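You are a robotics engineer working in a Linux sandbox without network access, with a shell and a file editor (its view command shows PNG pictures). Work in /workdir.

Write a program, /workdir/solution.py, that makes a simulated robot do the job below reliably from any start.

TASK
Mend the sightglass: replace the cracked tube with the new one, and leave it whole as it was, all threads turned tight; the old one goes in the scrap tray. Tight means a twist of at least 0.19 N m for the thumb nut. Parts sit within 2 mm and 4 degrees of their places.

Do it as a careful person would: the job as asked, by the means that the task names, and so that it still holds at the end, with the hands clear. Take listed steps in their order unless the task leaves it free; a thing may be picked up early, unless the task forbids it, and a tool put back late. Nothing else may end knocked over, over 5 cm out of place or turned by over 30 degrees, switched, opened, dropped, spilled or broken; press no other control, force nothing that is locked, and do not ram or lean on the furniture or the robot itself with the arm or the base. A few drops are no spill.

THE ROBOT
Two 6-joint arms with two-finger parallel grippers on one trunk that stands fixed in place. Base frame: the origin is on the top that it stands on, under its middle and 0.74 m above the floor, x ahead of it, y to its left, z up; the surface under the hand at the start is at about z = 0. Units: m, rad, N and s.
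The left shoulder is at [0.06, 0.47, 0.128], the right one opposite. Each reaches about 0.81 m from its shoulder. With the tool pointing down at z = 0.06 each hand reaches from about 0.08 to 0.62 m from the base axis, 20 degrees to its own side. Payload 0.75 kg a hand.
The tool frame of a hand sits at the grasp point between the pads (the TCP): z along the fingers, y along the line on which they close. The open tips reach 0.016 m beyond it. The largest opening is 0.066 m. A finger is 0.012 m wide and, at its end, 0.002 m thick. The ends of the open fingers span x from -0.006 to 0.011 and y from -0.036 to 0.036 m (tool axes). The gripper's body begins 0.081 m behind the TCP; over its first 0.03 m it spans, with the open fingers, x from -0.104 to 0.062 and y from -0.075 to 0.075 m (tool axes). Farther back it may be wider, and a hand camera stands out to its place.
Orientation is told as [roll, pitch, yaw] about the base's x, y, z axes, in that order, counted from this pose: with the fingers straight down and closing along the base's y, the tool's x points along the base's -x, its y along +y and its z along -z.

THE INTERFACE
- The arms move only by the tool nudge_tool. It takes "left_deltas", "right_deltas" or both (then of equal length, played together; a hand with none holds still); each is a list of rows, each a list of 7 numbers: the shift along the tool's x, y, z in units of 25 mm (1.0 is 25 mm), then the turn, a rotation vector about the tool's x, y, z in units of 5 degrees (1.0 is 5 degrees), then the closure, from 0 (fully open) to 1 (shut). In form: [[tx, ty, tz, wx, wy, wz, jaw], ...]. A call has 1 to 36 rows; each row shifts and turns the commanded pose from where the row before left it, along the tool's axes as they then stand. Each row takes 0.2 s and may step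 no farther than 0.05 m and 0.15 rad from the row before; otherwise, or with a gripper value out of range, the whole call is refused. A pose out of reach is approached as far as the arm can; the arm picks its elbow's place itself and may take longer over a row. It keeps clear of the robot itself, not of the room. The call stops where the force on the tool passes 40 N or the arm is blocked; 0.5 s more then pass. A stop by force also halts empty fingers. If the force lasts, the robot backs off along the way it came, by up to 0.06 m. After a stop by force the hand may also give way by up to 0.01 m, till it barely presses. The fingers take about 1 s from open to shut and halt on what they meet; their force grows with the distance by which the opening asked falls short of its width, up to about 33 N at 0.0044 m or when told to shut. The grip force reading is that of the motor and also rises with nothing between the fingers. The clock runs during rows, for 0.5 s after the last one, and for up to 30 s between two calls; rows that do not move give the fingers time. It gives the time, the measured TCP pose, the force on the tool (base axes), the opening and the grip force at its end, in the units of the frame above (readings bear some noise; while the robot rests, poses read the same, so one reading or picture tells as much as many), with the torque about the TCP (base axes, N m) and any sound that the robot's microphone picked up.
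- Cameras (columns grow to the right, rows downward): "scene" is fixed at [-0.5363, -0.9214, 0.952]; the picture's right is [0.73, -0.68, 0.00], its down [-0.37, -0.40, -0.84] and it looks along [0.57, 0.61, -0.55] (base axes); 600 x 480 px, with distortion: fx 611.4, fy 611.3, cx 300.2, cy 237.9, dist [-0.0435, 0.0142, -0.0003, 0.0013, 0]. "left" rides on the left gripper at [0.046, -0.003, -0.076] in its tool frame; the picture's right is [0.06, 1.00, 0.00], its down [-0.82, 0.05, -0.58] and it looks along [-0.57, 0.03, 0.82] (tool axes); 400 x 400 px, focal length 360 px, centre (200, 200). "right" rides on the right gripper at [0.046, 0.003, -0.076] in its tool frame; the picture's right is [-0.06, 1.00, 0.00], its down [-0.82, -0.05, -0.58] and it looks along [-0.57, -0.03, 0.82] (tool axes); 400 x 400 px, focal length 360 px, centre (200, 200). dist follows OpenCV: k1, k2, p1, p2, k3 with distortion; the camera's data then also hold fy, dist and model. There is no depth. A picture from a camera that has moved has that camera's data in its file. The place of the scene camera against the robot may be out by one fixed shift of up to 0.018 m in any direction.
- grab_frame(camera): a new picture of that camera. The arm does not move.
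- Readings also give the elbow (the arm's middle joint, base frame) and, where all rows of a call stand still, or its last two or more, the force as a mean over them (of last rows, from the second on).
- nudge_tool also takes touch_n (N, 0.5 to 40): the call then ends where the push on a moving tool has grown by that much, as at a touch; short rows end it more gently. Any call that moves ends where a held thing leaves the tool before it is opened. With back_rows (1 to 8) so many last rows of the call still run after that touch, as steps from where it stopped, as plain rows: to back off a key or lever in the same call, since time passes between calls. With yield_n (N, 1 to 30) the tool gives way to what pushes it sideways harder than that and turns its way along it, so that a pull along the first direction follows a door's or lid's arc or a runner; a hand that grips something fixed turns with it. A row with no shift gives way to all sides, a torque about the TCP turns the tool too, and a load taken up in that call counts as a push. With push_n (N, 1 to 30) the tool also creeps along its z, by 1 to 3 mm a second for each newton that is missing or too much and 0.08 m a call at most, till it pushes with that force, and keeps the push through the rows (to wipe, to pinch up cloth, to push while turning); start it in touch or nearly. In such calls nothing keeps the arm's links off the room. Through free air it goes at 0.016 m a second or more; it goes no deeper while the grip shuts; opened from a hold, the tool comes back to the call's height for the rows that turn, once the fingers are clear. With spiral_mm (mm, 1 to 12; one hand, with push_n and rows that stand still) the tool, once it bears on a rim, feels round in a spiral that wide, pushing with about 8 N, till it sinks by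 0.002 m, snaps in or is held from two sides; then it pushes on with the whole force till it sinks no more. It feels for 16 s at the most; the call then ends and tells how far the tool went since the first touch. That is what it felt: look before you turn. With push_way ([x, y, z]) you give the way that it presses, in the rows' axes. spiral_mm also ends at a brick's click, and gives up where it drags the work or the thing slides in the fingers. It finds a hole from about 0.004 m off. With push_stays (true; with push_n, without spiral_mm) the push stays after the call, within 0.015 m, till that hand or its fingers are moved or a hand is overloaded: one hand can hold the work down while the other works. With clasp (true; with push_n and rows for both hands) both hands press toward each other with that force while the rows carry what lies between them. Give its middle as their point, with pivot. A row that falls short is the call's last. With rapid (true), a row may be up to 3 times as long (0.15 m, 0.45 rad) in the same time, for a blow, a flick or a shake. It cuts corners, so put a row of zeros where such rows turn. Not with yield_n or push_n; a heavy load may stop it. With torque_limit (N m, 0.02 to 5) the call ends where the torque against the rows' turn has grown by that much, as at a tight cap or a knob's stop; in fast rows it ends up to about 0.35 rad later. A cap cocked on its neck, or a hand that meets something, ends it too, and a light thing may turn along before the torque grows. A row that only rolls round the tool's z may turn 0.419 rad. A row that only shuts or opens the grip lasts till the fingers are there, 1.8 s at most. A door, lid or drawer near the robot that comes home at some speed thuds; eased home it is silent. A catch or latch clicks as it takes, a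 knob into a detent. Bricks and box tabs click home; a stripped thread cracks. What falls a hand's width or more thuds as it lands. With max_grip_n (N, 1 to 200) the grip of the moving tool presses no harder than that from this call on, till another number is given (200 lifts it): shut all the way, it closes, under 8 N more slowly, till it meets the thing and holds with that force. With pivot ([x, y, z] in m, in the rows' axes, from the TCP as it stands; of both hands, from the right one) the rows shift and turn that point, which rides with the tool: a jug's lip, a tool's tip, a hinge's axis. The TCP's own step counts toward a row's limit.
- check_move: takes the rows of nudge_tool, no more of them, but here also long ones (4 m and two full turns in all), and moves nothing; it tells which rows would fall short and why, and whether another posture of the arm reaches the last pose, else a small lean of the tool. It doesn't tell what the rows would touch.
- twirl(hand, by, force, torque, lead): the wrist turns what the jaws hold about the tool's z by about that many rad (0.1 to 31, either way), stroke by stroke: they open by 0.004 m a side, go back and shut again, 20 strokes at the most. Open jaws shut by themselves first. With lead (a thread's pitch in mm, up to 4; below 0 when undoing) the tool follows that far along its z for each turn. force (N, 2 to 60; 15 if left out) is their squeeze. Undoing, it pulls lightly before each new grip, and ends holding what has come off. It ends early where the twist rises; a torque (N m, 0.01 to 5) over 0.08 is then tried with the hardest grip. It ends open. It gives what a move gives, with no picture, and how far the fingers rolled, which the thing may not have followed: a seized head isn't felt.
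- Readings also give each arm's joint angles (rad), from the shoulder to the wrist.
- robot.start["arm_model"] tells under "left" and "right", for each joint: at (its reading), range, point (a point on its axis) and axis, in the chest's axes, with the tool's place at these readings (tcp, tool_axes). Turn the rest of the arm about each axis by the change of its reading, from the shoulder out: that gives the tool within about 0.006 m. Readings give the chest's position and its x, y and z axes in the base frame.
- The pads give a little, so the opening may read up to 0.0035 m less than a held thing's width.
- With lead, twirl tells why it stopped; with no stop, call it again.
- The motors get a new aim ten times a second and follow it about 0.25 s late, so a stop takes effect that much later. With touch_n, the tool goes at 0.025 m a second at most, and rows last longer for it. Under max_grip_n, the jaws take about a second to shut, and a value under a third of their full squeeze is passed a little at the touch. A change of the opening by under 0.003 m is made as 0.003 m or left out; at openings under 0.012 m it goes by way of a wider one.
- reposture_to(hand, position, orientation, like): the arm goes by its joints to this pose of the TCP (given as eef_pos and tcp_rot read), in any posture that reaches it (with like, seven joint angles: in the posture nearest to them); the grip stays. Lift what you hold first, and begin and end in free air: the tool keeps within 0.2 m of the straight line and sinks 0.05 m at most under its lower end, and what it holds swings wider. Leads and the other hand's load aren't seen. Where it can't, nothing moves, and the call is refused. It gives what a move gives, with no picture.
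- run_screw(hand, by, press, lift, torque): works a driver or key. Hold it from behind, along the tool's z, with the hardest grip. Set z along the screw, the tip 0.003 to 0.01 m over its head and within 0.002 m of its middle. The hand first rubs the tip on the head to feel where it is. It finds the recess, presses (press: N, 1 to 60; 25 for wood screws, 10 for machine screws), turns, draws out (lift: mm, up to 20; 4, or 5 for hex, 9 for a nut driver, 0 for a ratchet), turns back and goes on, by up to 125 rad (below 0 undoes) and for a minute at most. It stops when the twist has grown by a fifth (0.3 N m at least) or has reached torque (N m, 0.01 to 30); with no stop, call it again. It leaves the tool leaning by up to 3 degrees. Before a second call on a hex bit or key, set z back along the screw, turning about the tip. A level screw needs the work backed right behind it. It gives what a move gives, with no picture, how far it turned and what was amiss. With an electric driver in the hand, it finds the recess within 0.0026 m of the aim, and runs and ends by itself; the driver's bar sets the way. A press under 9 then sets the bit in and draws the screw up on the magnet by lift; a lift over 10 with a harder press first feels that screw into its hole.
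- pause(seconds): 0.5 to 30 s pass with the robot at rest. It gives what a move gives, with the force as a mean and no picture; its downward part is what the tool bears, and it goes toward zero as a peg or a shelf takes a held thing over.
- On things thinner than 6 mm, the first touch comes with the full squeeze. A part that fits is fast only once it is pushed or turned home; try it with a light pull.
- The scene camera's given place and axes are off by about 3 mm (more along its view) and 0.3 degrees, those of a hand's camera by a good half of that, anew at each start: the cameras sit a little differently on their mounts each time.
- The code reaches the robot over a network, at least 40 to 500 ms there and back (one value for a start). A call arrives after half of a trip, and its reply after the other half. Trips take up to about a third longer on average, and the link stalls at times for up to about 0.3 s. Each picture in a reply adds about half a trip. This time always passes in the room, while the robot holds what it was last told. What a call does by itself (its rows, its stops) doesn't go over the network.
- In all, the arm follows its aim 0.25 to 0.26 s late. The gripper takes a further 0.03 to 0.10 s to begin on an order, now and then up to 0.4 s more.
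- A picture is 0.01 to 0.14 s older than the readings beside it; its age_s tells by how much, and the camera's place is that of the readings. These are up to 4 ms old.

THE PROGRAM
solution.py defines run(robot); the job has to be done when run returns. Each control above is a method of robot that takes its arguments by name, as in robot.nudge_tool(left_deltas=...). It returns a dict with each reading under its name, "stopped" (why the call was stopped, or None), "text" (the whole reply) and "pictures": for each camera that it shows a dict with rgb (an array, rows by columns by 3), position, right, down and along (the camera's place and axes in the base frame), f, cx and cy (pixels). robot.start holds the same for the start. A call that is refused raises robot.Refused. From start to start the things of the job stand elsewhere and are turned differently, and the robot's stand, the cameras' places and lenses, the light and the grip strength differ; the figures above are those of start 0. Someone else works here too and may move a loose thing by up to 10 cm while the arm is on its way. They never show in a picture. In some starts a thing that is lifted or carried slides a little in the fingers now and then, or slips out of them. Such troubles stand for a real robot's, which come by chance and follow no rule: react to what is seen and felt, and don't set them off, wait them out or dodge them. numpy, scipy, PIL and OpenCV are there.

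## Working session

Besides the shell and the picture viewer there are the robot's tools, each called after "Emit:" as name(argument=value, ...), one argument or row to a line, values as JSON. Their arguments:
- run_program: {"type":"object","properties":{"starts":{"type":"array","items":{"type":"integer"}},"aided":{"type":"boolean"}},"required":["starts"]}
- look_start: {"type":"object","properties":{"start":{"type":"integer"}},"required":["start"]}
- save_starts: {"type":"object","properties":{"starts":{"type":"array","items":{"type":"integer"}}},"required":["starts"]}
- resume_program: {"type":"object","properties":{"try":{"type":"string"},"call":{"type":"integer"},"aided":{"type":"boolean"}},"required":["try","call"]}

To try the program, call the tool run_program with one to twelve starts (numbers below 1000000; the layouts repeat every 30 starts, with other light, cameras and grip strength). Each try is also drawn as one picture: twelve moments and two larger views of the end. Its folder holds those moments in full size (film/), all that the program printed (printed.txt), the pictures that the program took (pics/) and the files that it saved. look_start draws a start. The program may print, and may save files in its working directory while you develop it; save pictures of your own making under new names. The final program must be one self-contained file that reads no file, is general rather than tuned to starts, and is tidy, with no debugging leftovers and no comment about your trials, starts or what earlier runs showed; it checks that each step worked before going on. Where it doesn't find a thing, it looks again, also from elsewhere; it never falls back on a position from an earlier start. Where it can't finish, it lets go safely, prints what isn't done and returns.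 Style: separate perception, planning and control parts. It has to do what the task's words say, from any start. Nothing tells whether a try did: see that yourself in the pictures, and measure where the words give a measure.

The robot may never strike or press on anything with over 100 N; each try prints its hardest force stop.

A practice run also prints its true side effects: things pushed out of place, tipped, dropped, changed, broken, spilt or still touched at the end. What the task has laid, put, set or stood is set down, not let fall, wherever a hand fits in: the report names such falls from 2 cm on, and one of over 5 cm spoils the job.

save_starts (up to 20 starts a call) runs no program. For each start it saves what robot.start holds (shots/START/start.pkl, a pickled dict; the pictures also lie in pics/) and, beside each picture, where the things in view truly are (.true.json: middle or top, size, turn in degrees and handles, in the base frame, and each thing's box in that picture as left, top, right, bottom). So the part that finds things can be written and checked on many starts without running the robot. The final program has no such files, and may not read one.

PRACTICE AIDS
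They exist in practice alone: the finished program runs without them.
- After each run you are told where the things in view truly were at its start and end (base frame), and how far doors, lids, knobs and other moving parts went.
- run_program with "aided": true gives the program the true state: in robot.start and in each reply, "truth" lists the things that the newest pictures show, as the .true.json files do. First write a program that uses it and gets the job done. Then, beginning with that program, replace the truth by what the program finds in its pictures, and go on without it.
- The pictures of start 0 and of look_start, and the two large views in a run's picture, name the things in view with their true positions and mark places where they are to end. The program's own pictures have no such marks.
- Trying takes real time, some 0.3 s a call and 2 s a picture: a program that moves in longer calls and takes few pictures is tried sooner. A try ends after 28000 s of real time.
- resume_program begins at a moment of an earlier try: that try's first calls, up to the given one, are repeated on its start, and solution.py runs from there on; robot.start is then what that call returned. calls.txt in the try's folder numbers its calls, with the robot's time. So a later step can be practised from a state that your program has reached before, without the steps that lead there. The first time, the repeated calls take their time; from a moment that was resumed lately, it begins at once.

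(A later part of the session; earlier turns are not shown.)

Emit:
run_program(
  starts=[237,238,239,240,241,242,243,244,245,246,247,248],
)

```text
start 237: the program ran to its end; ended at 1441 s after 866 calls; force stops 0; side effects: none; picture: runs/088_start237/film.png
truly, at the start (base frame, m): new tube middle [0.288, 0.275, 0.038], turned 146.0 degrees; top flange middle [0.22, 0.11, 0.152], turned -90.0 degrees; thumb nut middle [0.264, 0.11, 0.164], turned -90.0 degrees; thumb nut middle [0.198, 0.148, 0.164], turned -90.0 degrees; thumb nut middle [0.198, 0.072, 0.164], turned -90.0 degrees; cracked tube middle [0.22, 0.11, 0.099], turned -90.0 degrees; scrap tray top [0.246, -0.216, 0.004], turned -123.0 degrees; leaflet middle [0.506, 0.252, 0.133], turned -81.0 degrees; scrap tray middle [0.246, -0.216, 0.02], turned -123.0 degrees
truly, at the end (base frame, m): new tube middle [0.221, 0.108, 0.099], turned 116.0 degrees; rubber seal middle [0.221, 0.109, 0.134], turned -118.0 degrees; top flange middle [0.22, 0.11, 0.152], turned -90.0 degrees; thumb nut middle [0.264, 0.11, 0.164], turned -135.0 degrees; thumb nut middle [0.198, 0.148, 0.164], turned -82.0 degrees; thumb nut middle [0.198, 0.072, 0.164], turned -48.0 degrees; cracked tube middle [0.248, -0.217, 0.042], turned -120.0 degrees; scrap tray top [0.246, -0.216, 0.004], turned -123.0 degrees; scrap tray middle [0.246, -0.216, 0.02], turned -123.0 degrees; leaflet middle [0.506, 0.252, 0.133], turned -81.0 degrees
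The sight glass is mended and the cracked tube is in the scrap tray.

start 238: the program ran to its end; ended at 1573 s after 946 calls; force stops 0; side effects: none; picture: runs/088_start238/film.png
truly, at the start (base frame, m): new tube middle [0.183, 0.305, 0.038], turned -12.0 degrees; top flange middle [0.17, 0.11, 0.152], turned -90.0 degrees; thumb nut middle [0.214, 0.11, 0.164], turned -90.0 degrees; thumb nut middle [0.148, 0.148, 0.164], turned -90.0 degrees; thumb nut middle [0.148, 0.072, 0.164], turned -90.0 degrees; cracked tube middle [0.17, 0.11, 0.099], turned -90.0 degrees; scrap tray top [0.252, -0.155, 0.004], turned -124.0 degrees; leaflet middle [0.463, 0.228, 0.133], turned -92.0 degrees; scrap tray middle [0.252, -0.155, 0.02], turned -124.0 degrees
truly, at the end (base frame, m): new tube middle [0.17, 0.109, 0.099], turned -40.0 degrees; rubber seal middle [0.17, 0.11, 0.135], turned -89.0 degrees; top flange middle [0.171, 0.109, 0.153], turned -90.0 degrees; thumb nut middle [0.214, 0.11, 0.164], turned -145.0 degrees; thumb nut middle [0.148, 0.148, 0.164], turned 155.0 degrees; thumb nut middle [0.148, 0.072, 0.164], turned 114.0 degrees; cracked tube middle [0.254, -0.155, 0.042], turned -106.0 degrees; scrap tray top [0.252, -0.155, 0.004], turned -124.0 degrees; leaflet middle [0.463, 0.228, 0.133], turned -92.0 degrees
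The sight glass is mended and the cracked tube is in the scrap tray.

start 239: the program ran to its end; ended at 1530 s after 912 calls; force stops 0; side effects: none; picture: runs/088_start239/film.png
truly, at the start (base frame, m): new tube middle [0.21, 0.479, 0.038], turned -43.0 degrees; top flange middle [0.17, 0.11, 0.152], turned -90.0 degrees; thumb nut middle [0.214, 0.11, 0.164], turned -90.0 degrees; thumb nut middle [0.148, 0.148, 0.164], turned -90.0 degrees; thumb nut middle [0.148, 0.072, 0.164], turned -90.0 degrees; cracked tube middle [0.17, 0.11, 0.099], turned -90.0 degrees; scrap tray top [0.158, -0.096, 0.004], turned -116.0 degrees; leaflet middle [0.445, 0.289, 0.133], turned -74.0 degrees
truly, at the end (base frame, m): rubber seal middle [0.17, 0.11, 0.063], turned -92.0 degrees; new tube middle [0.171, 0.11, 0.099], turned -59.0 degrees; top flange middle [0.17, 0.11, 0.152], turned -90.0 degrees; thumb nut middle [0.214, 0.11, 0.164], turned -72.0 degrees; thumb nut middle [0.148, 0.148, 0.164], turned -21.0 degrees; thumb nut middle [0.148, 0.072, 0.164], turned -24.0 degrees; cracked tube middle [0.159, -0.093, 0.042], turned -92.0 degrees; leaflet middle [0.445, 0.289, 0.133], turned -74.0 degrees
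The sight glass is mended and the cracked tube is in the scrap tray.

start 240: the program ran to its end; ended at 1464 s after 856 calls; force stops 0; side effects: none; picture: runs/088_start240/film.png
truly, at the start (base frame, m): new tube middle [0.271, 0.253, 0.038], turned 127.0 degrees; top flange middle [0.22, 0.11, 0.152], turned -90.0 degrees; thumb nut middle [0.264, 0.11, 0.164], turned -90.0 degrees; thumb nut middle [0.198, 0.148, 0.164], turned -90.0 degrees; thumb nut middle [0.198, 0.072, 0.164], turned -90.0 degrees; cracked tube middle [0.22, 0.11, 0.099], turned -90.0 degrees; scrap tray top [0.143, -0.185, 0.004], turned -78.0 degrees; leaflet middle [0.513, 0.299, 0.133], turned -92.0 degrees
truly, at the end (base frame, m): rubber seal middle [0.22, 0.11, 0.064], turned -89.0 degrees; new tube middle [0.221, 0.11, 0.099], turned 141.0 degrees; rubber seal middle [0.22, 0.11, 0.135], turned -109.0 degrees; top flange middle [0.22, 0.109, 0.153], turned -90.0 degrees; thumb nut middle [0.264, 0.11, 0.164], turned 91.0 degrees; thumb nut middle [0.198, 0.148, 0.164], turned 158.0 degrees; thumb nut middle [0.198, 0.072, 0.164], turned -131.0 degrees; cracked tube middle [0.143, -0.186, 0.042], turned -119.0 degrees; leaflet middle [0.513, 0.299, 0.133], turned -92.0 degrees; scrap tray middle [0.143, -0.185, 0.02], turned -78.0 degrees
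The sight glass is mended and the cracked tube is in the scrap tray.

start 241: the program ran to its end; ended at 1669 s after 895 calls; force stops 0; side effects: none; picture: runs/088_start241/film.png
truly, at the start (base frame, m): new tube middle [0.276, 0.314, 0.038], turned -121.0 degrees; top flange middle [0.22, 0.11, 0.152], turned -90.0 degrees; thumb nut middle [0.264, 0.11, 0.164], turned -90.0 degrees; thumb nut middle [0.198, 0.148, 0.164], turned -90.0 degrees; thumb nut middle [0.198, 0.072, 0.164], turned -90.0 degrees; cracked tube middle [0.22, 0.11, 0.099], turned -90.0 degrees; scrap tray top [0.287, -0.086, 0.004], turned -70.0 degrees; leaflet middle [0.488, 0.256, 0.133], turned -89.0 degrees; scrap tray middle [0.287, -0.086, 0.02], turned -70.0 degrees
truly, at the end (base frame, m): new tube middle [0.22, 0.109, 0.099], turned -151.0 degrees; rubber seal middle [0.22, 0.109, 0.135], turned -118.0 degrees; top flange middle [0.221, 0.109, 0.153], turned -90.0 degrees; thumb nut middle [0.264, 0.11, 0.164], turned 151.0 degrees; thumb nut middle [0.198, 0.148, 0.164], turned 169.0 degrees; thumb nut middle [0.198, 0.072, 0.164], turned 133.0 degrees; cracked tube middle [0.286, -0.084, 0.042], turned -135.0 degrees; leaflet middle [0.488, 0.256, 0.133], turned -89.0 degrees
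The sight glass is mended and the cracked tube is in the scrap tray.

start 242: the program ran to its end; ended at 1407 s after 833 calls; force stops 0; side effects: none; picture: runs/088_start242/film.png
truly, at the start (base frame, m): new tube middle [0.177, 0.252, 0.038], turned 138.0 degrees; top flange middle [0.17, 0.11, 0.152], turned -90.0 degrees; thumb nut middle [0.214, 0.11, 0.164], turned -90.0 degrees; thumb nut middle [0.148, 0.148, 0.164], turned -90.0 degrees; thumb nut middle [0.148, 0.072, 0.164], turned -90.0 degrees; cracked tube middle [0.17, 0.11, 0.099], turned -90.0 degrees; scrap tray top [0.119, -0.193, 0.004], turned -103.0 degrees; leaflet middle [0.454, 0.189, 0.133], turned -87.0 degrees
truly, at the end (base frame, m): new tube middle [0.17, 0.109, 0.099], turned 78.0 degrees; rubber seal middle [0.17, 0.109, 0.135], turned -121.0 degrees; top flange middle [0.171, 0.109, 0.153], turned -90.0 degrees; thumb nut middle [0.214, 0.11, 0.164], turned -91.0 degrees; thumb nut middle [0.148, 0.148, 0.164], turned 160.0 degrees; thumb nut middle [0.148, 0.072, 0.164], turned 154.0 degrees; cracked tube middle [0.121, -0.192, 0.042], turned -75.0 degrees; leaflet middle [0.454, 0.189, 0.133], turned -87.0 degrees; scrap tray middle [0.119, -0.193, 0.02], turned -103.0 degrees
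The sight glass is mended and the cracked tube is in the scrap tray.

start 243: the program ran to its end; ended at 1474 s after 858 calls; force stops 0; side effects: none; picture: runs/088_start243/film.png
truly, at the start (base frame, m): rubber seal middle [0.17, 0.11, 0.063], turned -90.0 degrees; new tube middle [0.051, 0.316, 0.038], turned 94.0 degrees; top flange middle [0.17, 0.11, 0.152], turned -90.0 degrees; thumb nut middle [0.214, 0.11, 0.164], turned -90.0 degrees; thumb nut middle [0.148, 0.148, 0.164], turned -90.0 degrees; thumb nut middle [0.148, 0.072, 0.164], turned -90.0 degrees; cracked tube middle [0.17, 0.11, 0.099], turned -90.0 degrees; scrap tray top [0.336, -0.1, 0.004], turned -111.0 degrees; leaflet middle [0.422, 0.431, 0.133], turned -75.0 degrees
truly, at the end (base frame, m): rubber seal middle [0.17, 0.111, 0.063], turned -89.0 degrees; new tube middle [0.17, 0.111, 0.099], turned 63.0 degrees; top flange middle [0.17, 0.109, 0.152], turned -90.0 degrees; thumb nut middle [0.214, 0.11, 0.164], turned -88.0 degrees; thumb nut middle [0.148, 0.148, 0.164], turned -32.0 degrees; thumb nut middle [0.148, 0.072, 0.164], turned -17.0 degrees; cracked tube middle [0.337, -0.106, 0.042], turned -134.0 degrees; scrap tray top [0.336, -0.1, 0.004], turned -111.0 degrees; leaflet middle [0.422, 0.431, 0.133], turned -75.0 degrees
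The sight glass is mended and the cracked tube is in the scrap tray.

start 244: the program ran to its end; ended at 1514 s after 958 calls; force stops 0; side effects: none; picture: runs/088_start244/film.png
truly, at the start (base frame, m): new tube middle [0.033, 0.313, 0.038], turned 145.0 degrees; top flange middle [0.17, 0.11, 0.152], turned -90.0 degrees; thumb nut middle [0.214, 0.11, 0.164], turned -90.0 degrees; thumb nut middle [0.148, 0.148, 0.164], turned -90.0 degrees; thumb nut middle [0.148, 0.072, 0.164], turned -90.0 degrees; cracked tube middle [0.17, 0.11, 0.099], turned -90.0 degrees; scrap tray top [0.26, -0.135, 0.004], turned -85.0 degrees; leaflet middle [0.424, 0.314, 0.133], turned -77.0 degrees
truly, at the end (base frame, m): new tube middle [0.17, 0.108, 0.099], turned 130.0 degrees; rubber seal middle [0.171, 0.109, 0.134], turned -135.0 degrees; top flange middle [0.17, 0.109, 0.153], turned -90.0 degrees; thumb nut middle [0.214, 0.11, 0.164], turned 144.0 degrees; thumb nut middle [0.148, 0.148, 0.164], turned 169.0 degrees; thumb nut middle [0.148, 0.072, 0.164], turned -126.0 degrees; cracked tube middle [0.26, -0.137, 0.042], turned -39.0 degrees; leaflet middle [0.424, 0.314, 0.133], turned -77.0 degrees
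The sight glass is mended and the cracked tube is in the scrap tray.

start 245: the program ran to its end; ended at 1522 s after 904 calls; force stops 0; side effects: none; picture: runs/088_start245/film.png
truly, at the start (base frame, m): new tube middle [0.015, 0.102, 0.038], turned 33.0 degrees; top flange middle [0.17, 0.11, 0.152], turned -90.0 degrees; thumb nut middle [0.214, 0.11, 0.164], turned -90.0 degrees; thumb nut middle [0.148, 0.148, 0.164], turned -90.0 degrees; thumb nut middle [0.148, 0.072, 0.164], turned -90.0 degrees; cracked tube middle [0.17, 0.11, 0.099], turned -90.0 degrees; scrap tray top [0.198, -0.226, 0.004], turned -66.0 degrees; leaflet middle [0.453, 0.317, 0.133], turned -81.0 degrees; scrap tray middle [0.198, -0.226, 0.02], turned -66.0 degrees
truly, at the end (base frame, m): rubber seal middle [0.17, 0.109, 0.063], turned -92.0 degrees; new tube middle [0.17, 0.109, 0.099], turned -58.0 degrees; rubber seal middle [0.17, 0.11, 0.134], turned -75.0 degrees; top flange middle [0.17, 0.109, 0.153], turned -90.0 degrees; thumb nut middle [0.214, 0.11, 0.164], turned 178.0 degrees; thumb nut middle [0.148, 0.148, 0.164], turned -73.0 degrees; thumb nut middle [0.148, 0.072, 0.164], turned 155.0 degrees; cracked tube middle [0.196, -0.229, 0.042], turned -75.0 degrees; leaflet middle [0.453, 0.317, 0.133], turned -81.0 degrees; scrap tray middle [0.198, -0.226, 0.02], turned -66.0 degrees
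The sight glass is mended and the cracked tube is in the scrap tray.

start 246: the program ran to its end; ended at 1570 s after 828 calls; force stops 0; side effects: none; picture: runs/088_start246/film.png
truly, at the start (base frame, m): new tube middle [0.13, 0.277, 0.038], turned -169.0 degrees; top flange middle [0.12, 0.11, 0.152], turned -90.0 degrees; thumb nut middle [0.164, 0.11, 0.164], turned -90.0 degrees; thumb nut middle [0.098, 0.148, 0.164], turned -90.0 degrees; thumb nut middle [0.098, 0.072, 0.164], turned -90.0 degrees; cracked tube middle [0.12, 0.11, 0.099], turned -90.0 degrees; scrap tray top [0.013, -0.22, 0.004], turned -106.0 degrees; leaflet middle [0.433, 0.25, 0.133], turned -88.0 degrees
truly, at the end (base frame, m): rubber seal middle [0.12, 0.11, 0.063], turned -89.0 degrees; new tube middle [0.12, 0.111, 0.099], turned 175.0 degrees; rubber seal middle [0.12, 0.11, 0.134], turned -119.0 degrees; top flange middle [0.12, 0.11, 0.152], turned -90.0 degrees; thumb nut middle [0.164, 0.11, 0.164], turned -44.0 degrees; thumb nut middle [0.098, 0.148, 0.164], turned -50.0 degrees; thumb nut middle [0.098, 0.072, 0.164], turned -48.0 degrees; cracked tube middle [0.013, -0.218, 0.042], turned -74.0 degrees; scrap tray top [0.013, -0.22, 0.004], turned -106.0 degrees; leaflet middle [0.433, 0.25, 0.133], turned -88.0 degrees
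The sight glass is mended and the cracked tube is in the scrap tray.

start 247: the program ran to its end; ended at 1565 s after 879 calls; force stops 0; side effects: none; picture: runs/088_start247/film.png
truly, at the start (base frame, m): new tube middle [0.082, 0.327, 0.038], turned -100.0 degrees; top flange middle [0.17, 0.11, 0.152], turned -90.0 degrees; thumb nut middle [0.214, 0.11, 0.164], turned -90.0 degrees; thumb nut middle [0.148, 0.148, 0.164], turned -90.0 degrees; thumb nut middle [0.148, 0.072, 0.164], turned -90.0 degrees; cracked tube middle [0.17, 0.11, 0.099], turned -90.0 degrees; scrap tray top [0.293, -0.226, 0.004], turned -91.0 degrees; leaflet middle [0.477, 0.177, 0.133], turned -80.0 degrees; scrap tray middle [0.293, -0.226, 0.02], turned -91.0 degrees
truly, at the end (base frame, m): rubber seal middle [0.17, 0.11, 0.063], turned -89.0 degrees; new tube middle [0.171, 0.109, 0.099], turned -119.0 degrees; rubber seal middle [0.17, 0.11, 0.134], turned -179.0 degrees; top flange middle [0.17, 0.111, 0.152], turned -90.0 degrees; thumb nut middle [0.214, 0.11, 0.164], turned -63.0 degrees; thumb nut middle [0.148, 0.148, 0.164], turned -25.0 degrees; thumb nut middle [0.148, 0.072, 0.164], turned -87.0 degrees; cracked tube middle [0.294, -0.229, 0.042], turned -105.0 degrees; scrap tray middle [0.293, -0.226, 0.02], turned -91.0 degrees
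The sight glass is mended and the cracked tube is in the scrap tray.

start 248: the program ran to its end; ended at 1393 s after 821 calls; force stops 0; side effects: none; picture: runs/088_start248/film.png
truly, at the start (base frame, m): new tube middle [0.337, 0.201, 0.038], turned -148.0 degrees; top flange middle [0.17, 0.11, 0.152], turned -90.0 degrees; thumb nut middle [0.214, 0.11, 0.164], turned -90.0 degrees; thumb nut middle [0.148, 0.148, 0.164], turned -90.0 degrees; thumb nut middle [0.148, 0.072, 0.164], turned -90.0 degrees; cracked tube middle [0.17, 0.11, 0.099], turned -90.0 degrees; scrap tray top [0.267, -0.105, 0.004], turned -116.0 degrees; leaflet middle [0.509, 0.208, 0.133], turned -91.0 degrees
truly, at the end (base frame, m): rubber seal middle [0.171, 0.109, 0.063], turned -91.0 degrees; new tube middle [0.171, 0.109, 0.099], turned -163.0 degrees; rubber seal middle [0.171, 0.109, 0.134], turned -90.0 degrees; top flange middle [0.17, 0.11, 0.152], turned -90.0 degrees; thumb nut middle [0.214, 0.11, 0.164], turned -85.0 degrees; thumb nut middle [0.148, 0.148, 0.164], turned -66.0 degrees; thumb nut middle [0.148, 0.072, 0.164], turned -12.0 degrees; cracked tube middle [0.269, -0.101, 0.042], turned -105.0 degrees; leaflet middle [0.509, 0.208, 0.133], turned -91.0 degrees
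The sight glass is mended and the cracked tube is in the scrap tray.
```

Emit:
run_program(
  starts=[249,250,251,252,253,254,255,256,257,258,259,260],
)

```text
start 249: the program ran to its end; ended at 1454 s after 851 calls; force stops 0; side effects: none; picture: runs/089_start249/film.png
truly, at the start (base frame, m): new tube middle [0.264, 0.258, 0.038], turned 98.0 degrees; top flange middle [0.17, 0.11, 0.152], turned -90.0 degrees; thumb nut middle [0.214, 0.11, 0.164], turned -90.0 degrees; thumb nut middle [0.148, 0.148, 0.164], turned -90.0 degrees; thumb nut middle [0.148, 0.072, 0.164], turned -90.0 degrees; cracked tube middle [0.17, 0.11, 0.099], turned -90.0 degrees; scrap tray top [0.294, -0.101, 0.004], turned -118.0 degrees; leaflet middle [0.437, 0.353, 0.133], turned -95.0 degrees
truly, at the end (base frame, m): rubber seal middle [0.17, 0.11, 0.063], turned -91.0 degrees; new tube middle [0.17, 0.11, 0.099], turned 39.0 degrees; top flange middle [0.17, 0.109, 0.152], turned -90.0 degrees; thumb nut middle [0.214, 0.11, 0.164], turned -118.0 degrees; thumb nut middle [0.148, 0.148, 0.164], turned -60.0 degrees; thumb nut middle [0.148, 0.072, 0.164], turned -50.0 degrees; cracked tube middle [0.296, -0.097, 0.042], turned -110.0 degrees; leaflet middle [0.437, 0.353, 0.133], turned -95.0 degrees
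The sight glass is mended and the cracked tube is in the scrap tray.

start 250: the program ran to its end; ended at 1525 s after 836 calls; force stops 0; side effects: none; picture: runs/089_start250/film.png
truly, at the start (base frame, m): rubber seal middle [0.17, 0.06, 0.063], turned -90.0 degrees; new tube middle [0.166, 0.23, 0.038], turned 153.0 degrees; top flange middle [0.17, 0.06, 0.152], turned -90.0 degrees; thumb nut middle [0.214, 0.06, 0.164], turned -90.0 degrees; thumb nut middle [0.148, 0.098, 0.164], turned -90.0 degrees; thumb nut middle [0.148, 0.022, 0.164], turned -90.0 degrees; cracked tube middle [0.17, 0.06, 0.099], turned -90.0 degrees; scrap tray top [0.083, -0.248, 0.004], turned -77.0 degrees; leaflet middle [0.398, 0.253, 0.133], turned -95.0 degrees; scrap tray middle [0.083, -0.248, 0.02], turned -77.0 degrees
truly, at the end (base frame, m): rubber seal middle [0.17, 0.06, 0.064], turned -90.0 degrees; new tube middle [0.171, 0.06, 0.099], turned 168.0 degrees; rubber seal middle [0.17, 0.059, 0.135], turned -89.0 degrees; top flange middle [0.17, 0.059, 0.153], turned -90.0 degrees; thumb nut middle [0.214, 0.06, 0.164], turned 140.0 degrees; thumb nut middle [0.148, 0.098, 0.164], turned 143.0 degrees; thumb nut middle [0.148, 0.022, 0.164], turned -100.0 degrees; cracked tube middle [0.08, -0.248, 0.042], turned -120.0 degrees; leaflet middle [0.398, 0.253, 0.133], turned -95.0 degrees; scrap tray middle [0.083, -0.248, 0.02], turned -77.0 degrees
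The sight glass is mended and the cracked tube is in the scrap tray.

start 251: the program ran to its end; ended at 1546 s after 863 calls; force stops 0; side effects: none; picture: runs/089_start251/film.png
truly, at the start (base frame, m): new tube middle [0.122, 0.29, 0.038], turned 110.0 degrees; top flange middle [0.17, 0.11, 0.152], turned -90.0 degrees; thumb nut middle [0.214, 0.11, 0.164], turned -90.0 degrees; thumb nut middle [0.148, 0.148, 0.164], turned -90.0 degrees; thumb nut middle [0.148, 0.072, 0.164], turned -90.0 degrees; cracked tube middle [0.17, 0.11, 0.099], turned -90.0 degrees; scrap tray top [0.247, -0.11, 0.004], turned -72.0 degrees; leaflet middle [0.494, 0.353, 0.133], turned -96.0 degrees
truly, at the end (base frame, m): new tube middle [0.17, 0.109, 0.099], turned 111.0 degrees; rubber seal middle [0.17, 0.11, 0.134], turned -94.0 degrees; top flange middle [0.17, 0.11, 0.152], turned -90.0 degrees; thumb nut middle [0.214, 0.11, 0.164], turned -49.0 degrees; thumb nut middle [0.148, 0.148, 0.164], turned -38.0 degrees; thumb nut middle [0.148, 0.072, 0.164], turned -37.0 degrees; cracked tube middle [0.247, -0.11, 0.042], turned -121.0 degrees; leaflet middle [0.494, 0.353, 0.133], turned -96.0 degrees
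The sight glass is mended and the cracked tube is in the scrap tray.

start 252: the program ran to its end; ended at 1346 s after 862 calls; force stops 0; side effects: none; picture: runs/089_start252/film.png
truly, at the start (base frame, m): new tube middle [0.177, 0.243, 0.038], turned 141.0 degrees; top flange middle [0.17, 0.11, 0.152], turned -90.0 degrees; thumb nut middle [0.214, 0.11, 0.164], turned -90.0 degrees; thumb nut middle [0.148, 0.148, 0.164], turned -90.0 degrees; thumb nut middle [0.148, 0.072, 0.164], turned -90.0 degrees; cracked tube middle [0.17, 0.11, 0.099], turned -90.0 degrees; scrap tray top [0.325, -0.191, 0.004], turned -52.0 degrees; leaflet middle [0.402, 0.268, 0.133], turned -82.0 degrees; scrap tray middle [0.325, -0.191, 0.02], turned -52.0 degrees
truly, at the end (base frame, m): rubber seal middle [0.171, 0.109, 0.063], turned -92.0 degrees; new tube middle [0.171, 0.109, 0.099], turned 80.0 degrees; rubber seal middle [0.171, 0.11, 0.134], turned -127.0 degrees; top flange middle [0.171, 0.11, 0.152], turned -90.0 degrees; thumb nut middle [0.214, 0.11, 0.164], turned -53.0 degrees; thumb nut middle [0.148, 0.148, 0.164], turned -50.0 degrees; thumb nut middle [0.148, 0.072, 0.164], turned -68.0 degrees; cracked tube middle [0.328, -0.188, 0.042], turned -126.0 degrees; scrap tray top [0.325, -0.191, 0.004], turned -52.0 degrees; leaflet middle [0.402, 0.268, 0.133], turned -82.0 degrees; scrap tray middle [0.325, -0.191, 0.02], turned -52.0 degrees
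The sight glass is mended and the cracked tube is in the scrap tray.

start 253: the program ran to its end; ended at 1529 s after 966 calls; force stops 0; side effects: none; picture: runs/089_start253/film.png
truly, at the start (base frame, m): new tube middle [0.054, 0.109, 0.038], turned 137.0 degrees; top flange middle [0.17, 0.11, 0.152], turned -90.0 degrees; thumb nut middle [0.214, 0.11, 0.164], turned -90.0 degrees; thumb nut middle [0.148, 0.148, 0.164], turned -90.0 degrees; thumb nut middle [0.148, 0.072, 0.164], turned -90.0 degrees; cracked tube middle [0.17, 0.11, 0.099], turned -90.0 degrees; scrap tray top [0.212, -0.172, 0.004], turned -71.0 degrees; leaflet middle [0.374, 0.402, 0.133], turned -96.0 degrees; scrap tray middle [0.212, -0.172, 0.02], turned -71.0 degrees
truly, at the end (base frame, m): new tube middle [0.17, 0.111, 0.099], turned -175.0 degrees; rubber seal middle [0.17, 0.11, 0.134], turned -119.0 degrees; top flange middle [0.17, 0.109, 0.152], turned -90.0 degrees; thumb nut middle [0.214, 0.11, 0.164], turned 144.0 degrees; thumb nut middle [0.148, 0.148, 0.164], turned 151.0 degrees; thumb nut middle [0.148, 0.072, 0.163], turned 62.0 degrees; cracked tube middle [0.21, -0.173, 0.042], turned -102.0 degrees; leaflet middle [0.374, 0.402, 0.133], turned -96.0 degrees; scrap tray middle [0.212, -0.172, 0.02], turned -71.0 degrees
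The sight glass is mended and the cracked tube is in the scrap tray.

start 254: the program ran to its end; ended at 1469 s after 830 calls; force stops 0; side effects: none; picture: runs/089_start254/film.png
truly, at the start (base frame, m): rubber seal middle [0.17, 0.11, 0.063], turned -90.0 degrees; new tube middle [0.132, 0.231, 0.038], turned -91.0 degrees; top flange middle [0.17, 0.11, 0.152], turned -90.0 degrees; thumb nut middle [0.214, 0.11, 0.164], turned -90.0 degrees; thumb nut middle [0.148, 0.148, 0.164], turned -90.0 degrees; thumb nut middle [0.148, 0.072, 0.164], turned -90.0 degrees; cracked tube middle [0.17, 0.11, 0.099], turned -90.0 degrees; scrap tray top [0.3, -0.199, 0.004], turned -69.0 degrees; leaflet middle [0.435, 0.189, 0.133], turned -83.0 degrees; scrap tray middle [0.3, -0.199, 0.02], turned -69.0 degrees
truly, at the end (base frame, m): rubber seal middle [0.171, 0.109, 0.063], turned -94.0 degrees; new tube middle [0.171, 0.109, 0.099], turned -105.0 degrees; rubber seal middle [0.171, 0.109, 0.134], turned -125.0 degrees; top flange middle [0.17, 0.109, 0.153], turned -90.0 degrees; thumb nut middle [0.214, 0.11, 0.164], turned 160.0 degrees; thumb nut middle [0.148, 0.148, 0.164], turned -56.0 degrees; thumb nut middle [0.148, 0.072, 0.164], turned 141.0 degrees; cracked tube middle [0.299, -0.198, 0.042], turned -107.0 degrees; scrap tray top [0.3, -0.199, 0.004], turned -69.0 degrees; leaflet middle [0.435, 0.189, 0.133], turned -83.0 degrees; scrap tray middle [0.3, -0.199, 0.02], turned -69.0 degrees
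The sight glass is mended and the cracked tube is in the scrap tray.

start 255: the program ran to its end; ended at 1381 s after 848 calls; force stops 0; side effects: none; picture: runs/089_start255/film.png
truly, at the start (base frame, m): rubber seal middle [0.17, 0.11, 0.063], turned -90.0 degrees; new tube middle [0.248, 0.438, 0.038], turned 176.0 degrees; top flange middle [0.17, 0.11, 0.152], turned -90.0 degrees; thumb nut middle [0.214, 0.11, 0.164], turned -90.0 degrees; thumb nut middle [0.148, 0.148, 0.164], turned -90.0 degrees; thumb nut middle [0.148, 0.072, 0.164], turned -90.0 degrees; cracked tube middle [0.17, 0.11, 0.099], turned -90.0 degrees; scrap tray top [0.086, -0.194, 0.004], turned -64.0 degrees; leaflet middle [0.437, 0.276, 0.133], turned -108.0 degrees
truly, at the end (base frame, m): rubber seal middle [0.171, 0.109, 0.063], turned -91.0 degrees; new tube middle [0.171, 0.109, 0.099], turned 131.0 degrees; rubber seal middle [0.17, 0.11, 0.134], turned -105.0 degrees; top flange middle [0.17, 0.11, 0.152], turned -90.0 degrees; thumb nut middle [0.214, 0.11, 0.164], turned -70.0 degrees; thumb nut middle [0.148, 0.148, 0.164], turned -15.0 degrees; thumb nut middle [0.148, 0.072, 0.164], turned -39.0 degrees; cracked tube middle [0.089, -0.194, 0.042], turned -121.0 degrees; scrap tray top [0.086, -0.194, 0.004], turned -64.0 degrees; leaflet middle [0.437, 0.276, 0.133], turned -108.0 degrees; scrap tray middle [0.086, -0.194, 0.02], turned -64.0 degrees
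The sight glass is mended and the cracked tube is in the scrap tray.

start 256: the program ran to its end; ended at 1530 s after 979 calls; force stops 0; side effects: none; picture: runs/089_start256/film.png
truly, at the start (base frame, m): new tube middle [0.324, 0.223, 0.038], turned -162.0 degrees; top flange middle [0.17, 0.01, 0.152], turned -90.0 degrees; thumb nut middle [0.214, 0.01, 0.164], turned -90.0 degrees; thumb nut middle [0.148, 0.048, 0.164], turned -90.0 degrees; thumb nut middle [0.148, -0.028, 0.164], turned -90.0 degrees; cracked tube middle [0.17, 0.01, 0.099], turned -90.0 degrees; scrap tray top [0.135, -0.196, 0.004], turned -61.0 degrees; scrap tray middle [0.135, -0.196, 0.02], turned -61.0 degrees; leaflet middle [0.478, 0.268, 0.133], turned -88.0 degrees
truly, at the end (base frame, m): rubber seal middle [0.17, 0.009, 0.063], turned -89.0 degrees; new tube middle [0.169, 0.009, 0.099], turned -164.0 degrees; rubber seal middle [0.169, 0.009, 0.134], turned -120.0 degrees; top flange middle [0.17, 0.01, 0.152], turned -90.0 degrees; thumb nut middle [0.214, 0.01, 0.164], turned -64.0 degrees; thumb nut middle [0.148, 0.048, 0.164], turned -39.0 degrees; thumb nut middle [0.148, -0.028, 0.164], turned 63.0 degrees; cracked tube middle [0.134, -0.194, 0.042], turned -75.0 degrees; leaflet middle [0.478, 0.268, 0.133], turned -88.0 degrees; scrap tray middle [0.135, -0.196, 0.02], turned -61.0 degrees
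The sight glass is mended and the cracked tube is in the scrap tray.

start 257: the program ran to its end; ended at 1484 s after 909 calls; force stops 0; side effects: none; picture: runs/089_start257/film.png
truly, at the start (base frame, m): rubber seal middle [0.17, 0.11, 0.063], turned -90.0 degrees; new tube middle [0.189, 0.287, 0.038], turned -165.0 degrees; top flange middle [0.17, 0.11, 0.152], turned -90.0 degrees; thumb nut middle [0.214, 0.11, 0.164], turned -90.0 degrees; thumb nut middle [0.148, 0.148, 0.164], turned -90.0 degrees; thumb nut middle [0.148, 0.072, 0.164], turned -90.0 degrees; cracked tube middle [0.17, 0.11, 0.099], turned -90.0 degrees; scrap tray top [0.324, -0.083, 0.004], turned -74.0 degrees; leaflet middle [0.365, 0.287, 0.133], turned -84.0 degrees
truly, at the end (base frame, m): rubber seal middle [0.171, 0.109, 0.064], turned -88.0 degrees; new tube middle [0.171, 0.108, 0.099], turned -179.0 degrees; top flange middle [0.17, 0.109, 0.153], turned -90.0 degrees; thumb nut middle [0.214, 0.11, 0.163], turned 180.0 degrees; thumb nut middle [0.148, 0.148, 0.164], turned 115.0 degrees; thumb nut middle [0.148, 0.072, 0.164], turned 71.0 degrees; cracked tube middle [0.328, -0.081, 0.042], turned -117.0 degrees; scrap tray top [0.324, -0.083, 0.004], turned -74.0 degrees; leaflet middle [0.365, 0.287, 0.133], turned -84.0 degrees
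The sight glass is mended and the cracked tube is in the scrap tray.

start 258: the program ran to its end; ended at 1446 s after 879 calls; force stops 0; side effects: none; picture: runs/089_start258/film.png
truly, at the start (base frame, m): new tube middle [0.065, 0.303, 0.038], turned 127.0 degrees; top flange middle [0.12, 0.11, 0.152], turned -90.0 degrees; thumb nut middle [0.164, 0.11, 0.164], turned -90.0 degrees; thumb nut middle [0.098, 0.148, 0.164], turned -90.0 degrees; thumb nut middle [0.098, 0.072, 0.164], turned -90.0 degrees; cracked tube middle [0.12, 0.11, 0.099], turned -90.0 degrees; scrap tray top [0.261, -0.081, 0.004], turned -124.0 degrees; leaflet middle [0.375, 0.312, 0.133], turned -75.0 degrees
truly, at the end (base frame, m): rubber seal middle [0.119, 0.11, 0.064], turned -88.0 degrees; new tube middle [0.12, 0.11, 0.099], turned 98.0 degrees; rubber seal middle [0.12, 0.109, 0.135], turned -120.0 degrees; top flange middle [0.12, 0.109, 0.153], turned -90.0 degrees; thumb nut middle [0.164, 0.11, 0.164], turned 157.0 degrees; thumb nut middle [0.098, 0.148, 0.164], turned 75.0 degrees; thumb nut middle [0.098, 0.072, 0.164], turned -119.0 degrees; cracked tube middle [0.261, -0.077, 0.042], turned -104.0 degrees; scrap tray top [0.261, -0.081, 0.004], turned -124.0 degrees; leaflet middle [0.375, 0.312, 0.133], turned -75.0 degrees
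The sight glass is mended and the cracked tube is in the scrap tray.

start 259: the program ran to its end; ended at 1581 s after 822 calls; force stops 0; side effects: none; picture: runs/089_start259/film.png
truly, at the start (base frame, m): new tube middle [0.18, 0.397, 0.038], turned 94.0 degrees; top flange middle [0.17, 0.11, 0.152], turned -90.0 degrees; thumb nut middle [0.214, 0.11, 0.164], turned -90.0 degrees; thumb nut middle [0.148, 0.148, 0.164], turned -90.0 degrees; thumb nut middle [0.148, 0.072, 0.164], turned -90.0 degrees; cracked tube middle [0.17, 0.11, 0.099], turned -90.0 degrees; scrap tray top [0.129, -0.194, 0.004], turned -79.0 degrees; leaflet middle [0.38, 0.432, 0.133], turned -79.0 degrees
truly, at the end (base frame, m): new tube middle [0.17, 0.11, 0.099], turned 48.0 degrees; rubber seal middle [0.17, 0.11, 0.135], turned -29.0 degrees; top flange middle [0.17, 0.109, 0.153], turned -90.0 degrees; thumb nut middle [0.214, 0.11, 0.164], turned 157.0 degrees; thumb nut middle [0.148, 0.148, 0.164], turned 141.0 degrees; thumb nut middle [0.148, 0.072, 0.164], turned 153.0 degrees; cracked tube middle [0.129, -0.198, 0.042], turned -71.0 degrees; leaflet middle [0.38, 0.432, 0.133], turned -79.0 degrees; scrap tray middle [0.129, -0.194, 0.02], turned -79.0 degrees
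The sight glass is mended and the cracked tube is in the scrap tray.

start 260: the program ran to its end; ended at 1534 s after 858 calls; force stops 0; side effects: none; picture: runs/089_start260/film.png
truly, at the start (base frame, m): new tube middle [0.194, 0.357, 0.038], turned 37.0 degrees; top flange middle [0.17, 0.11, 0.152], turned -90.0 degrees; thumb nut middle [0.214, 0.11, 0.164], turned -90.0 degrees; thumb nut middle [0.148, 0.148, 0.164], turned -90.0 degrees; thumb nut middle [0.148, 0.072, 0.164], turned -90.0 degrees; cracked tube middle [0.17, 0.11, 0.099], turned -90.0 degrees; scrap tray top [0.219, -0.233, 0.004], turned -76.0 degrees; leaflet middle [0.42, 0.268, 0.133], turned -80.0 degrees; scrap tray middle [0.219, -0.233, 0.02], turned -76.0 degrees
truly, at the end (base frame, m): rubber seal middle [0.171, 0.109, 0.063], turned -90.0 degrees; new tube middle [0.171, 0.109, 0.099], turned -11.0 degrees; rubber seal middle [0.17, 0.109, 0.134], turned -121.0 degrees; top flange middle [0.17, 0.109, 0.152], turned -90.0 degrees; thumb nut middle [0.214, 0.11, 0.164], turned -117.0 degrees; thumb nut middle [0.148, 0.148, 0.164], turned -55.0 degrees; thumb nut middle [0.148, 0.072, 0.164], turned -37.0 degrees; cracked tube middle [0.219, -0.235, 0.042], turned -121.0 degrees; leaflet middle [0.42, 0.268, 0.133], turned -80.0 degrees; scrap tray middle [0.219, -0.233, 0.02], turned -76.0 degrees
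The sight glass is mended and the cracked tube is in the scrap tray.
```

```bash
cd /workdir && cat src/30_perception.py | sed -n 1,258p; ls runs/088_start237/pics | grep png | tail -22 | tr '\n' ' '; cat runs/088_start237/pics/$(ls runs/088_start237/pics | grep right.json | tail -1)
```

```text
# --------------------------------------------------------------------------------------
# Perception: fitting shapes to the edges in pictures
# --------------------------------------------------------------------------------------

def camera_pose(picture):
    axes = np.array([picture["right"], picture["down"], picture["along"]]).T
    return pose(picture["position"], orthonormal(axes))


class View:
    """A picture with its camera's pose. With a spread, a fit may correct that pose."""

    def __init__(self, picture, T=None, spread=None):
        self.rgb = np.asarray(picture["rgb"])
        self.T = camera_pose(picture) if T is None else T
        self.spread = spread
        self.information = None
        self.focal = np.array([picture["f"], picture.get("fy", picture["f"])])
        self.centre = np.array([picture["cx"], picture["cy"]]) - 0.5
        if "dist" in picture:
            K = np.eye(3)
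            K[:2, :2], K[:2, 2] = np.diag(self.focal), self.centre
            self.rgb = cv2.undistort(self.rgb, K, np.asarray(picture["dist"], float))
        self.tone = cv2.GaussianBlur(16 * np.sqrt(self.rgb.astype(np.float32) + 4), (0, 0), 0.8)
        self.gx = cv2.Sobel(self.tone, cv2.CV_32F, 1, 0, scale=1 / 8)
        self.gy = cv2.Sobel(self.tone, cv2.CV_32F, 0, 1, scale=1 / 8)
        blueness = self.tone @ np.float32([-0.4, -0.6, 1.0])
        self.blue = blueness - cv2.GaussianBlur(blueness, (0, 0), 3.0)
        self.clear = np.zeros(self.rgb.shape[:2], np.uint8)
        self.clear[3:-3, 3:-3] = 1

    def local(self, points):
        return (np.asarray(points) - self.T[:3, 3]) @ self.T[:3, :3]

    def project(self, points):
        X = self.local(points)
        return X[..., :2] / np.maximum(X[..., 2:], 1e-3) * self.focal + self.centre

    def rays(self, pixels):
        flat = (np.asarray(pixels) - self.centre) / self.focal
        return np.concatenate([flat, np.ones_like(flat[..., :1])], -1) @ self.T[:3, :3].T

    def on_plane(self, pixels, z):
        ray = self.rays(pixels)
        return self.T[:3, 3] + ray * (z - self.T[2, 3]) / np.minimum(ray[..., 2:], -1e-3)

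    def index(self, points):
        """Row and column of each point; what is out of the picture falls on its border."""
        X = self.local(points)
        pixels = X[..., :2] / np.maximum(X[..., 2:], 1e-3) * self.focal + self.centre + 0.5
        pixels = np.clip(pixels * (X[..., 2:] > 0.02), 0, np.array(self.clear.shape[::-1]) - 1)
        return pixels[..., 1].astype(int), pixels[..., 0].astype(int)

    def shows(self, points):
        """Which points fall on the part of the picture that the fingers leave free."""
        return self.clear[self.index(points)] > 0

    def shade(self, points):
        return np.median(self.rgb[self.index(points)].mean(-1))

    def mask_fingers(self, tool, opening):
        height = self.clear.shape[0]
        covered = np.zeros_like(self.clear)
        for side, outline in zip((-1, 1), finger_outlines(opening)):
            u = self.project(apply(tool, outline))
            outer, lower = u[0] + 3 * (u[0] - u[1]), u[4] + 2 * (u[4] - u[3])
            corner = (outer[0] + side * height, 3 * height)
            cv2.fillPoly(covered, [np.round([outer, *u, lower, corner]).astype(np.int32)], 1)
        self.clear[cv2.dilate(covered, np.ones((7, 7), np.uint8)) > 0] = 0

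    def mask(self, body):
        outline = cv2.convexHull(self.project(apply(body.T, body.shape.hull())).astype(np.int32))
        cv2.fillConvexPoly(self.clear, outline, 0)
        cv2.polylines(self.clear, [outline], True, 0, 7)

    def edge_candidates(self, pixels, normals, contrast, reach):
        """Offsets and strengths of the edges that cross each normal within reach pixels."""
        t = np.arange(-reach, reach + 0.01, 0.5)
        tangents = np.c_[-normals[:, 1], normals[:, 0]]
        across = along = blue = 0
        for k in (-1.5, 0, 1.5):
            at = pixels[:, None] + normals[:, None] * t[:, None] + k * tangents[:, None]
            at = at.astype(np.float32)
            gx, gy, line = (cv2.remap(g, at[..., 0], at[..., 1], cv2.INTER_LINEAR) / 3
                            for g in (self.gx, self.gy, self.blue))
            blue = blue + line
            across = across + gx * normals[:, None, :1] + gy * normals[:, None, 1:]
            along = along + gx * tangents[:, None, :1] + gy * tangents[:, None, 1:]
        strength = np.sqrt((across ** 2).mean(2))
        fitting = np.sqrt((along ** 2).mean(2)) < 0.5 * strength + 0.3
        fitting &= across.mean(2) * contrast[:, None] >= 0
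        printed = contrast == BLUE_LINE
        strength[printed], fitting[printed] = blue[printed], True
        a, b, c = strength[:, :-2], strength[:, 1:-1], strength[:, 2:]
        peak = (b > a) & (b >= c) & (b > 0.5) & fitting[:, 1:-1]
        offset = t[1:-1] + 0.25 * (a - c) / np.minimum(a - 2 * b + c, -1e-6)
        return np.where(peak, offset, 0), np.where(peak, b ** 2 / (b ** 2 + 4), 0)


class Outline:
    """The edge points of one body that a view should show."""

    def __init__(self, view, body, others=(), spacing=5.0, clipped=True):
        eye = view.T[:3, 3]
        distance = np.linalg.norm(body.T[:3, 3] - eye)
        step = np.clip(spacing * distance / view.focal[0], 0.8 * MM, 8 * MM)
        own, tangents, outward, contrast = body.shape.edges(apply(inverse(body.T), eye), step)
        points = apply(body.T, own)
        keep = view.shows(points) | (not clipped)
        for other in {body, *others}:
            back = inverse(other.T)
            keep &= ~other.shape.hides(apply(back, points), apply(back, eye))
        self.view, self.body = view, body
        self.own, self.contrast, points = own[keep], contrast[keep], points[keep]
        self.pixels = view.project(points)
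        t, o = (view.project(points + 1e-4 * v[keep] @ body.T[:3, :3].T) - self.pixels
                for v in (tangents, outward))
        normals = np.c_[t[:, 1], -t[:, 0]] / (np.linalg.norm(t, axis=1)[:, None] + 1e-12)
        self.normals = normals * np.where((normals * o).sum(1) < 0, -1, 1)[:, None]
        self.offsets = self.strengths = None

    def search(self, reach):
        self.offsets, self.strengths = self.view.edge_candidates(
            self.pixels, self.normals, self.contrast, reach)

    def match(self, sigma):
        """Each point's distance to its edge, the trust in that, and its pixels per metre."""
        view, points = self.view, apply(self.body.T, self.own)
        moved = ((view.project(points) - self.pixels) * self.normals).sum(1)
        miss = self.offsets - moved[:, None]
        weight = self.strengths * np.exp(-0.5 * (miss / sigma) ** 2)
        if sigma < 2.5:
            weight = weight * (weight == weight.max(1, keepdims=True))
        total = weight.sum(1)
        X, n = view.local(points), self.normals * view.focal
        depth = np.maximum(X[:, 2:], 1e-3)
        slope = np.c_[n, -(n * X[:, :2] / depth).sum(1)] / depth @ view.T[:3, :3].T
        return (weight * miss).sum(1) / (total + 1e-9), total / (total + 0.15), slope, points


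def fit(views, bodies, blur=4.0, anchors=None, screens=()):
    """Move all views and bodies that have a spread until the edges agree.

    blur is how many pixels the first guess may be off by; anchors are the poses that the
    spreads refer to, where these differ from the first guess; screens only hide edges.
    """
    free = [item for item in [*views, *bodies] if item.spread is not None]
    anchors = {**{item: item.T for item in free}, **(anchors or {})}
    columns = {item: slice(6 * k, 6 * k + 6) for k, item in enumerate(free)}
    prior = np.concatenate([np.zeros(0)] + [item.spread ** -2.0 for item in free])
    stages = [s for s in (12.0, 8.0, 5.0, 3.0, 2.0, 1.4) if s <= blur] + [1.0, 1.0]
    for sigma in stages:
        outlines = [Outline(view, body, [*bodies, *screens]) for view in views for body in bodies]
        outlines = [outline for outline in outlines if len(outline.own)]
        for outline in outlines:
            outline.search(int(3 * sigma) + 2)
        for _ in range(4):
            H, g = np.zeros((len(prior), len(prior))), np.zeros(len(prior))
            trusts = {body: [np.zeros(0)] for body in bodies}
            for outline in outlines:
                miss, trust, slope, points = outline.match(sigma)
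                trusts[outline.body].append(trust)
                J = np.zeros((len(miss), len(prior)))
                for item, sign in ((outline.view, -1), (outline.body, 1)):
                    if item in columns:
                        lever = np.cross(points - item.T[:3, 3], slope)
                        J[:, columns[item]] = sign * np.c_[slope, lever]
                weight = trust / (4 * sigma ** 2)
                H += J.T @ (J * weight[:, None])
                g += J.T @ (weight * miss)
            if not free:
                break
            strayed = np.concatenate([gap(anchors[item], item.T) for item in free])
            step = np.linalg.solve(H + np.diag(prior), g - prior * strayed)
            for item in free:
                item.T = displaced(item.T, step[columns[item]])
                item.information = H[columns[item], columns[item]]
    for body in bodies:
        trust = np.concatenate(trusts[body])
        body.points, body.support = len(trust), trust.sum() / max(len(trust), 1)


def support(bodies):
    return sum(b.support * b.points for b in bodies) / max(1, sum(b.points for b in bodies))


class EdgeMap:
    """Edge strength of a view by direction, blurred, for scoring many guesses quickly."""

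    BINS = 24

    def __init__(self, view, blur=1.5):
        power = (view.gx ** 2 + view.gy ** 2).mean(2)
        angle = np.arctan2(view.gy.mean(2), view.gx.mean(2))

        def soften(power, share=1.0):
            m = (power / (power + 9) * share * view.clear).astype(np.float32)
            m = cv2.GaussianBlur(cv2.dilate(m, None), (0, 0), blur)
            return m - cv2.GaussianBlur(m, (0, 0), 8 * blur)

        maps = [soften(power, np.maximum(0, np.cos(angle - TURN * k / self.BINS)) ** 8)
                for k in range(self.BINS)]
        either = np.maximum(maps, np.roll(maps, self.BINS // 2, 0))
        self.maps = np.concatenate([maps, either, [soften(view.blue.clip(0) ** 2)]])

    def layers(self, normals, contrast, roll=0.0):
        angle = np.arctan2(normals[:, 1], normals[:, 0]) + roll + np.pi * (contrast < 0)
        layer = np.round(angle / TURN * self.BINS).astype(int) % self.BINS
        return np.where(contrast == BLUE_LINE, 2 * self.BINS, layer + self.BINS * (contrast == 0))

    def best_shift(self, pixels, layers, reach):
        """The shift of all pixels, up to reach, that puts most of them on their edges."""
        height, width = self.maps.shape[1:]
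        total = np.zeros((2 * reach + 1, 2 * reach + 1), np.float32)
        for (x, y), layer in zip(np.round(pixels).astype(int) - reach, layers):
            x0, y0 = max(x, 0), max(y, 0)
            x1, y1 = min(x + 2 * reach + 1, width), min(y + 2 * reach + 1, height)
            if x1 > x0 and y1 > y0:
                total[y0 - y:y1 - y, x0 - x:x1 - x] += self.maps[layer, y0:y1, x0:x1]
        row, column = np.unravel_index(total.argmax(), total.shape)
        return total[row, column] / max(len(pixels), 1), np.array([column, row]) - reach


def align_roughly(view, bodies, item, reach, scales=(1.0,), rolls=(0.0,)):
    """Slide the bodies' outline over the picture and move item, a view or body, to match."""
    shown = bodies if item is view else [item]
    outlines = [Outline(view, body, bodies, spacing=8.0) for body in shown]
    pixels, normals, contrast = (np.concatenate([getattr(o, name) for o in outlines])
                                 for name in ("pixels", "normals", "contrast"))
    if len(pixels) < 10:
        return
    edges, middle, found = EdgeMap(view), pixels.mean(0), []
    for scale in scales:
        for roll in rolls:
            warped = (pixels - middle) @ (scale * rot((0, 0, roll))[:2, :2]).T + middle
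            score, shift = edges.best_shift(warped, edges.layers(normals, contrast, roll), reach)
            found.append((score, warped + shift))
    target = max(found, key=lambda f: f[0])[1]
    anchor = item.T

    def misses(step):
        item.T = displaced(anchor, step * item.spread)
        seen = np.concatenate([view.project(apply(o.body.T, o.own)) for o in outlines])
        return np.r_[(seen - target).ravel() / np.sqrt(len(target)), step]

    misses(least_squares(misses, np.zeros(6))[0])


def least_squares(misses, x, rounds=5):
    """Gauss-Newton on parameters of about unit size; gives the solution and its covariance."""
    for _ in range(rounds):
        r = misses(x)
        J = np.array([misses(x + 1e-3 * e) - r for e in np.eye(len(x))]).T / 1e-3
        covariance = np.linalg.inv(J.T @ J)
        x = x - covariance @ J.T @ r
    return x, covariance
581_left.png 622_left.png 627_left.png 641_left.png 687_left.png 690_left.png 708_left.png 725_left.png 741_left.png 763_left.png 793_left.png 824_left.png 839_left.png 856_left.png 875_right.png 878_right.png 881_right.png 884_right.png 888_right.png 892_right.png 904_right.png 924_right.png {"position": [0.3156, -0.3399, 0.3354], "right": [-0.9067, -0.4201, 0.0385], "down": [-0.3236, 0.7508, 0.5758], "along": [-0.2708, 0.5096, -0.8167], "f": 360.3, "cx": 200.0, "cy": 200.0, "age_s": 0.094}
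```

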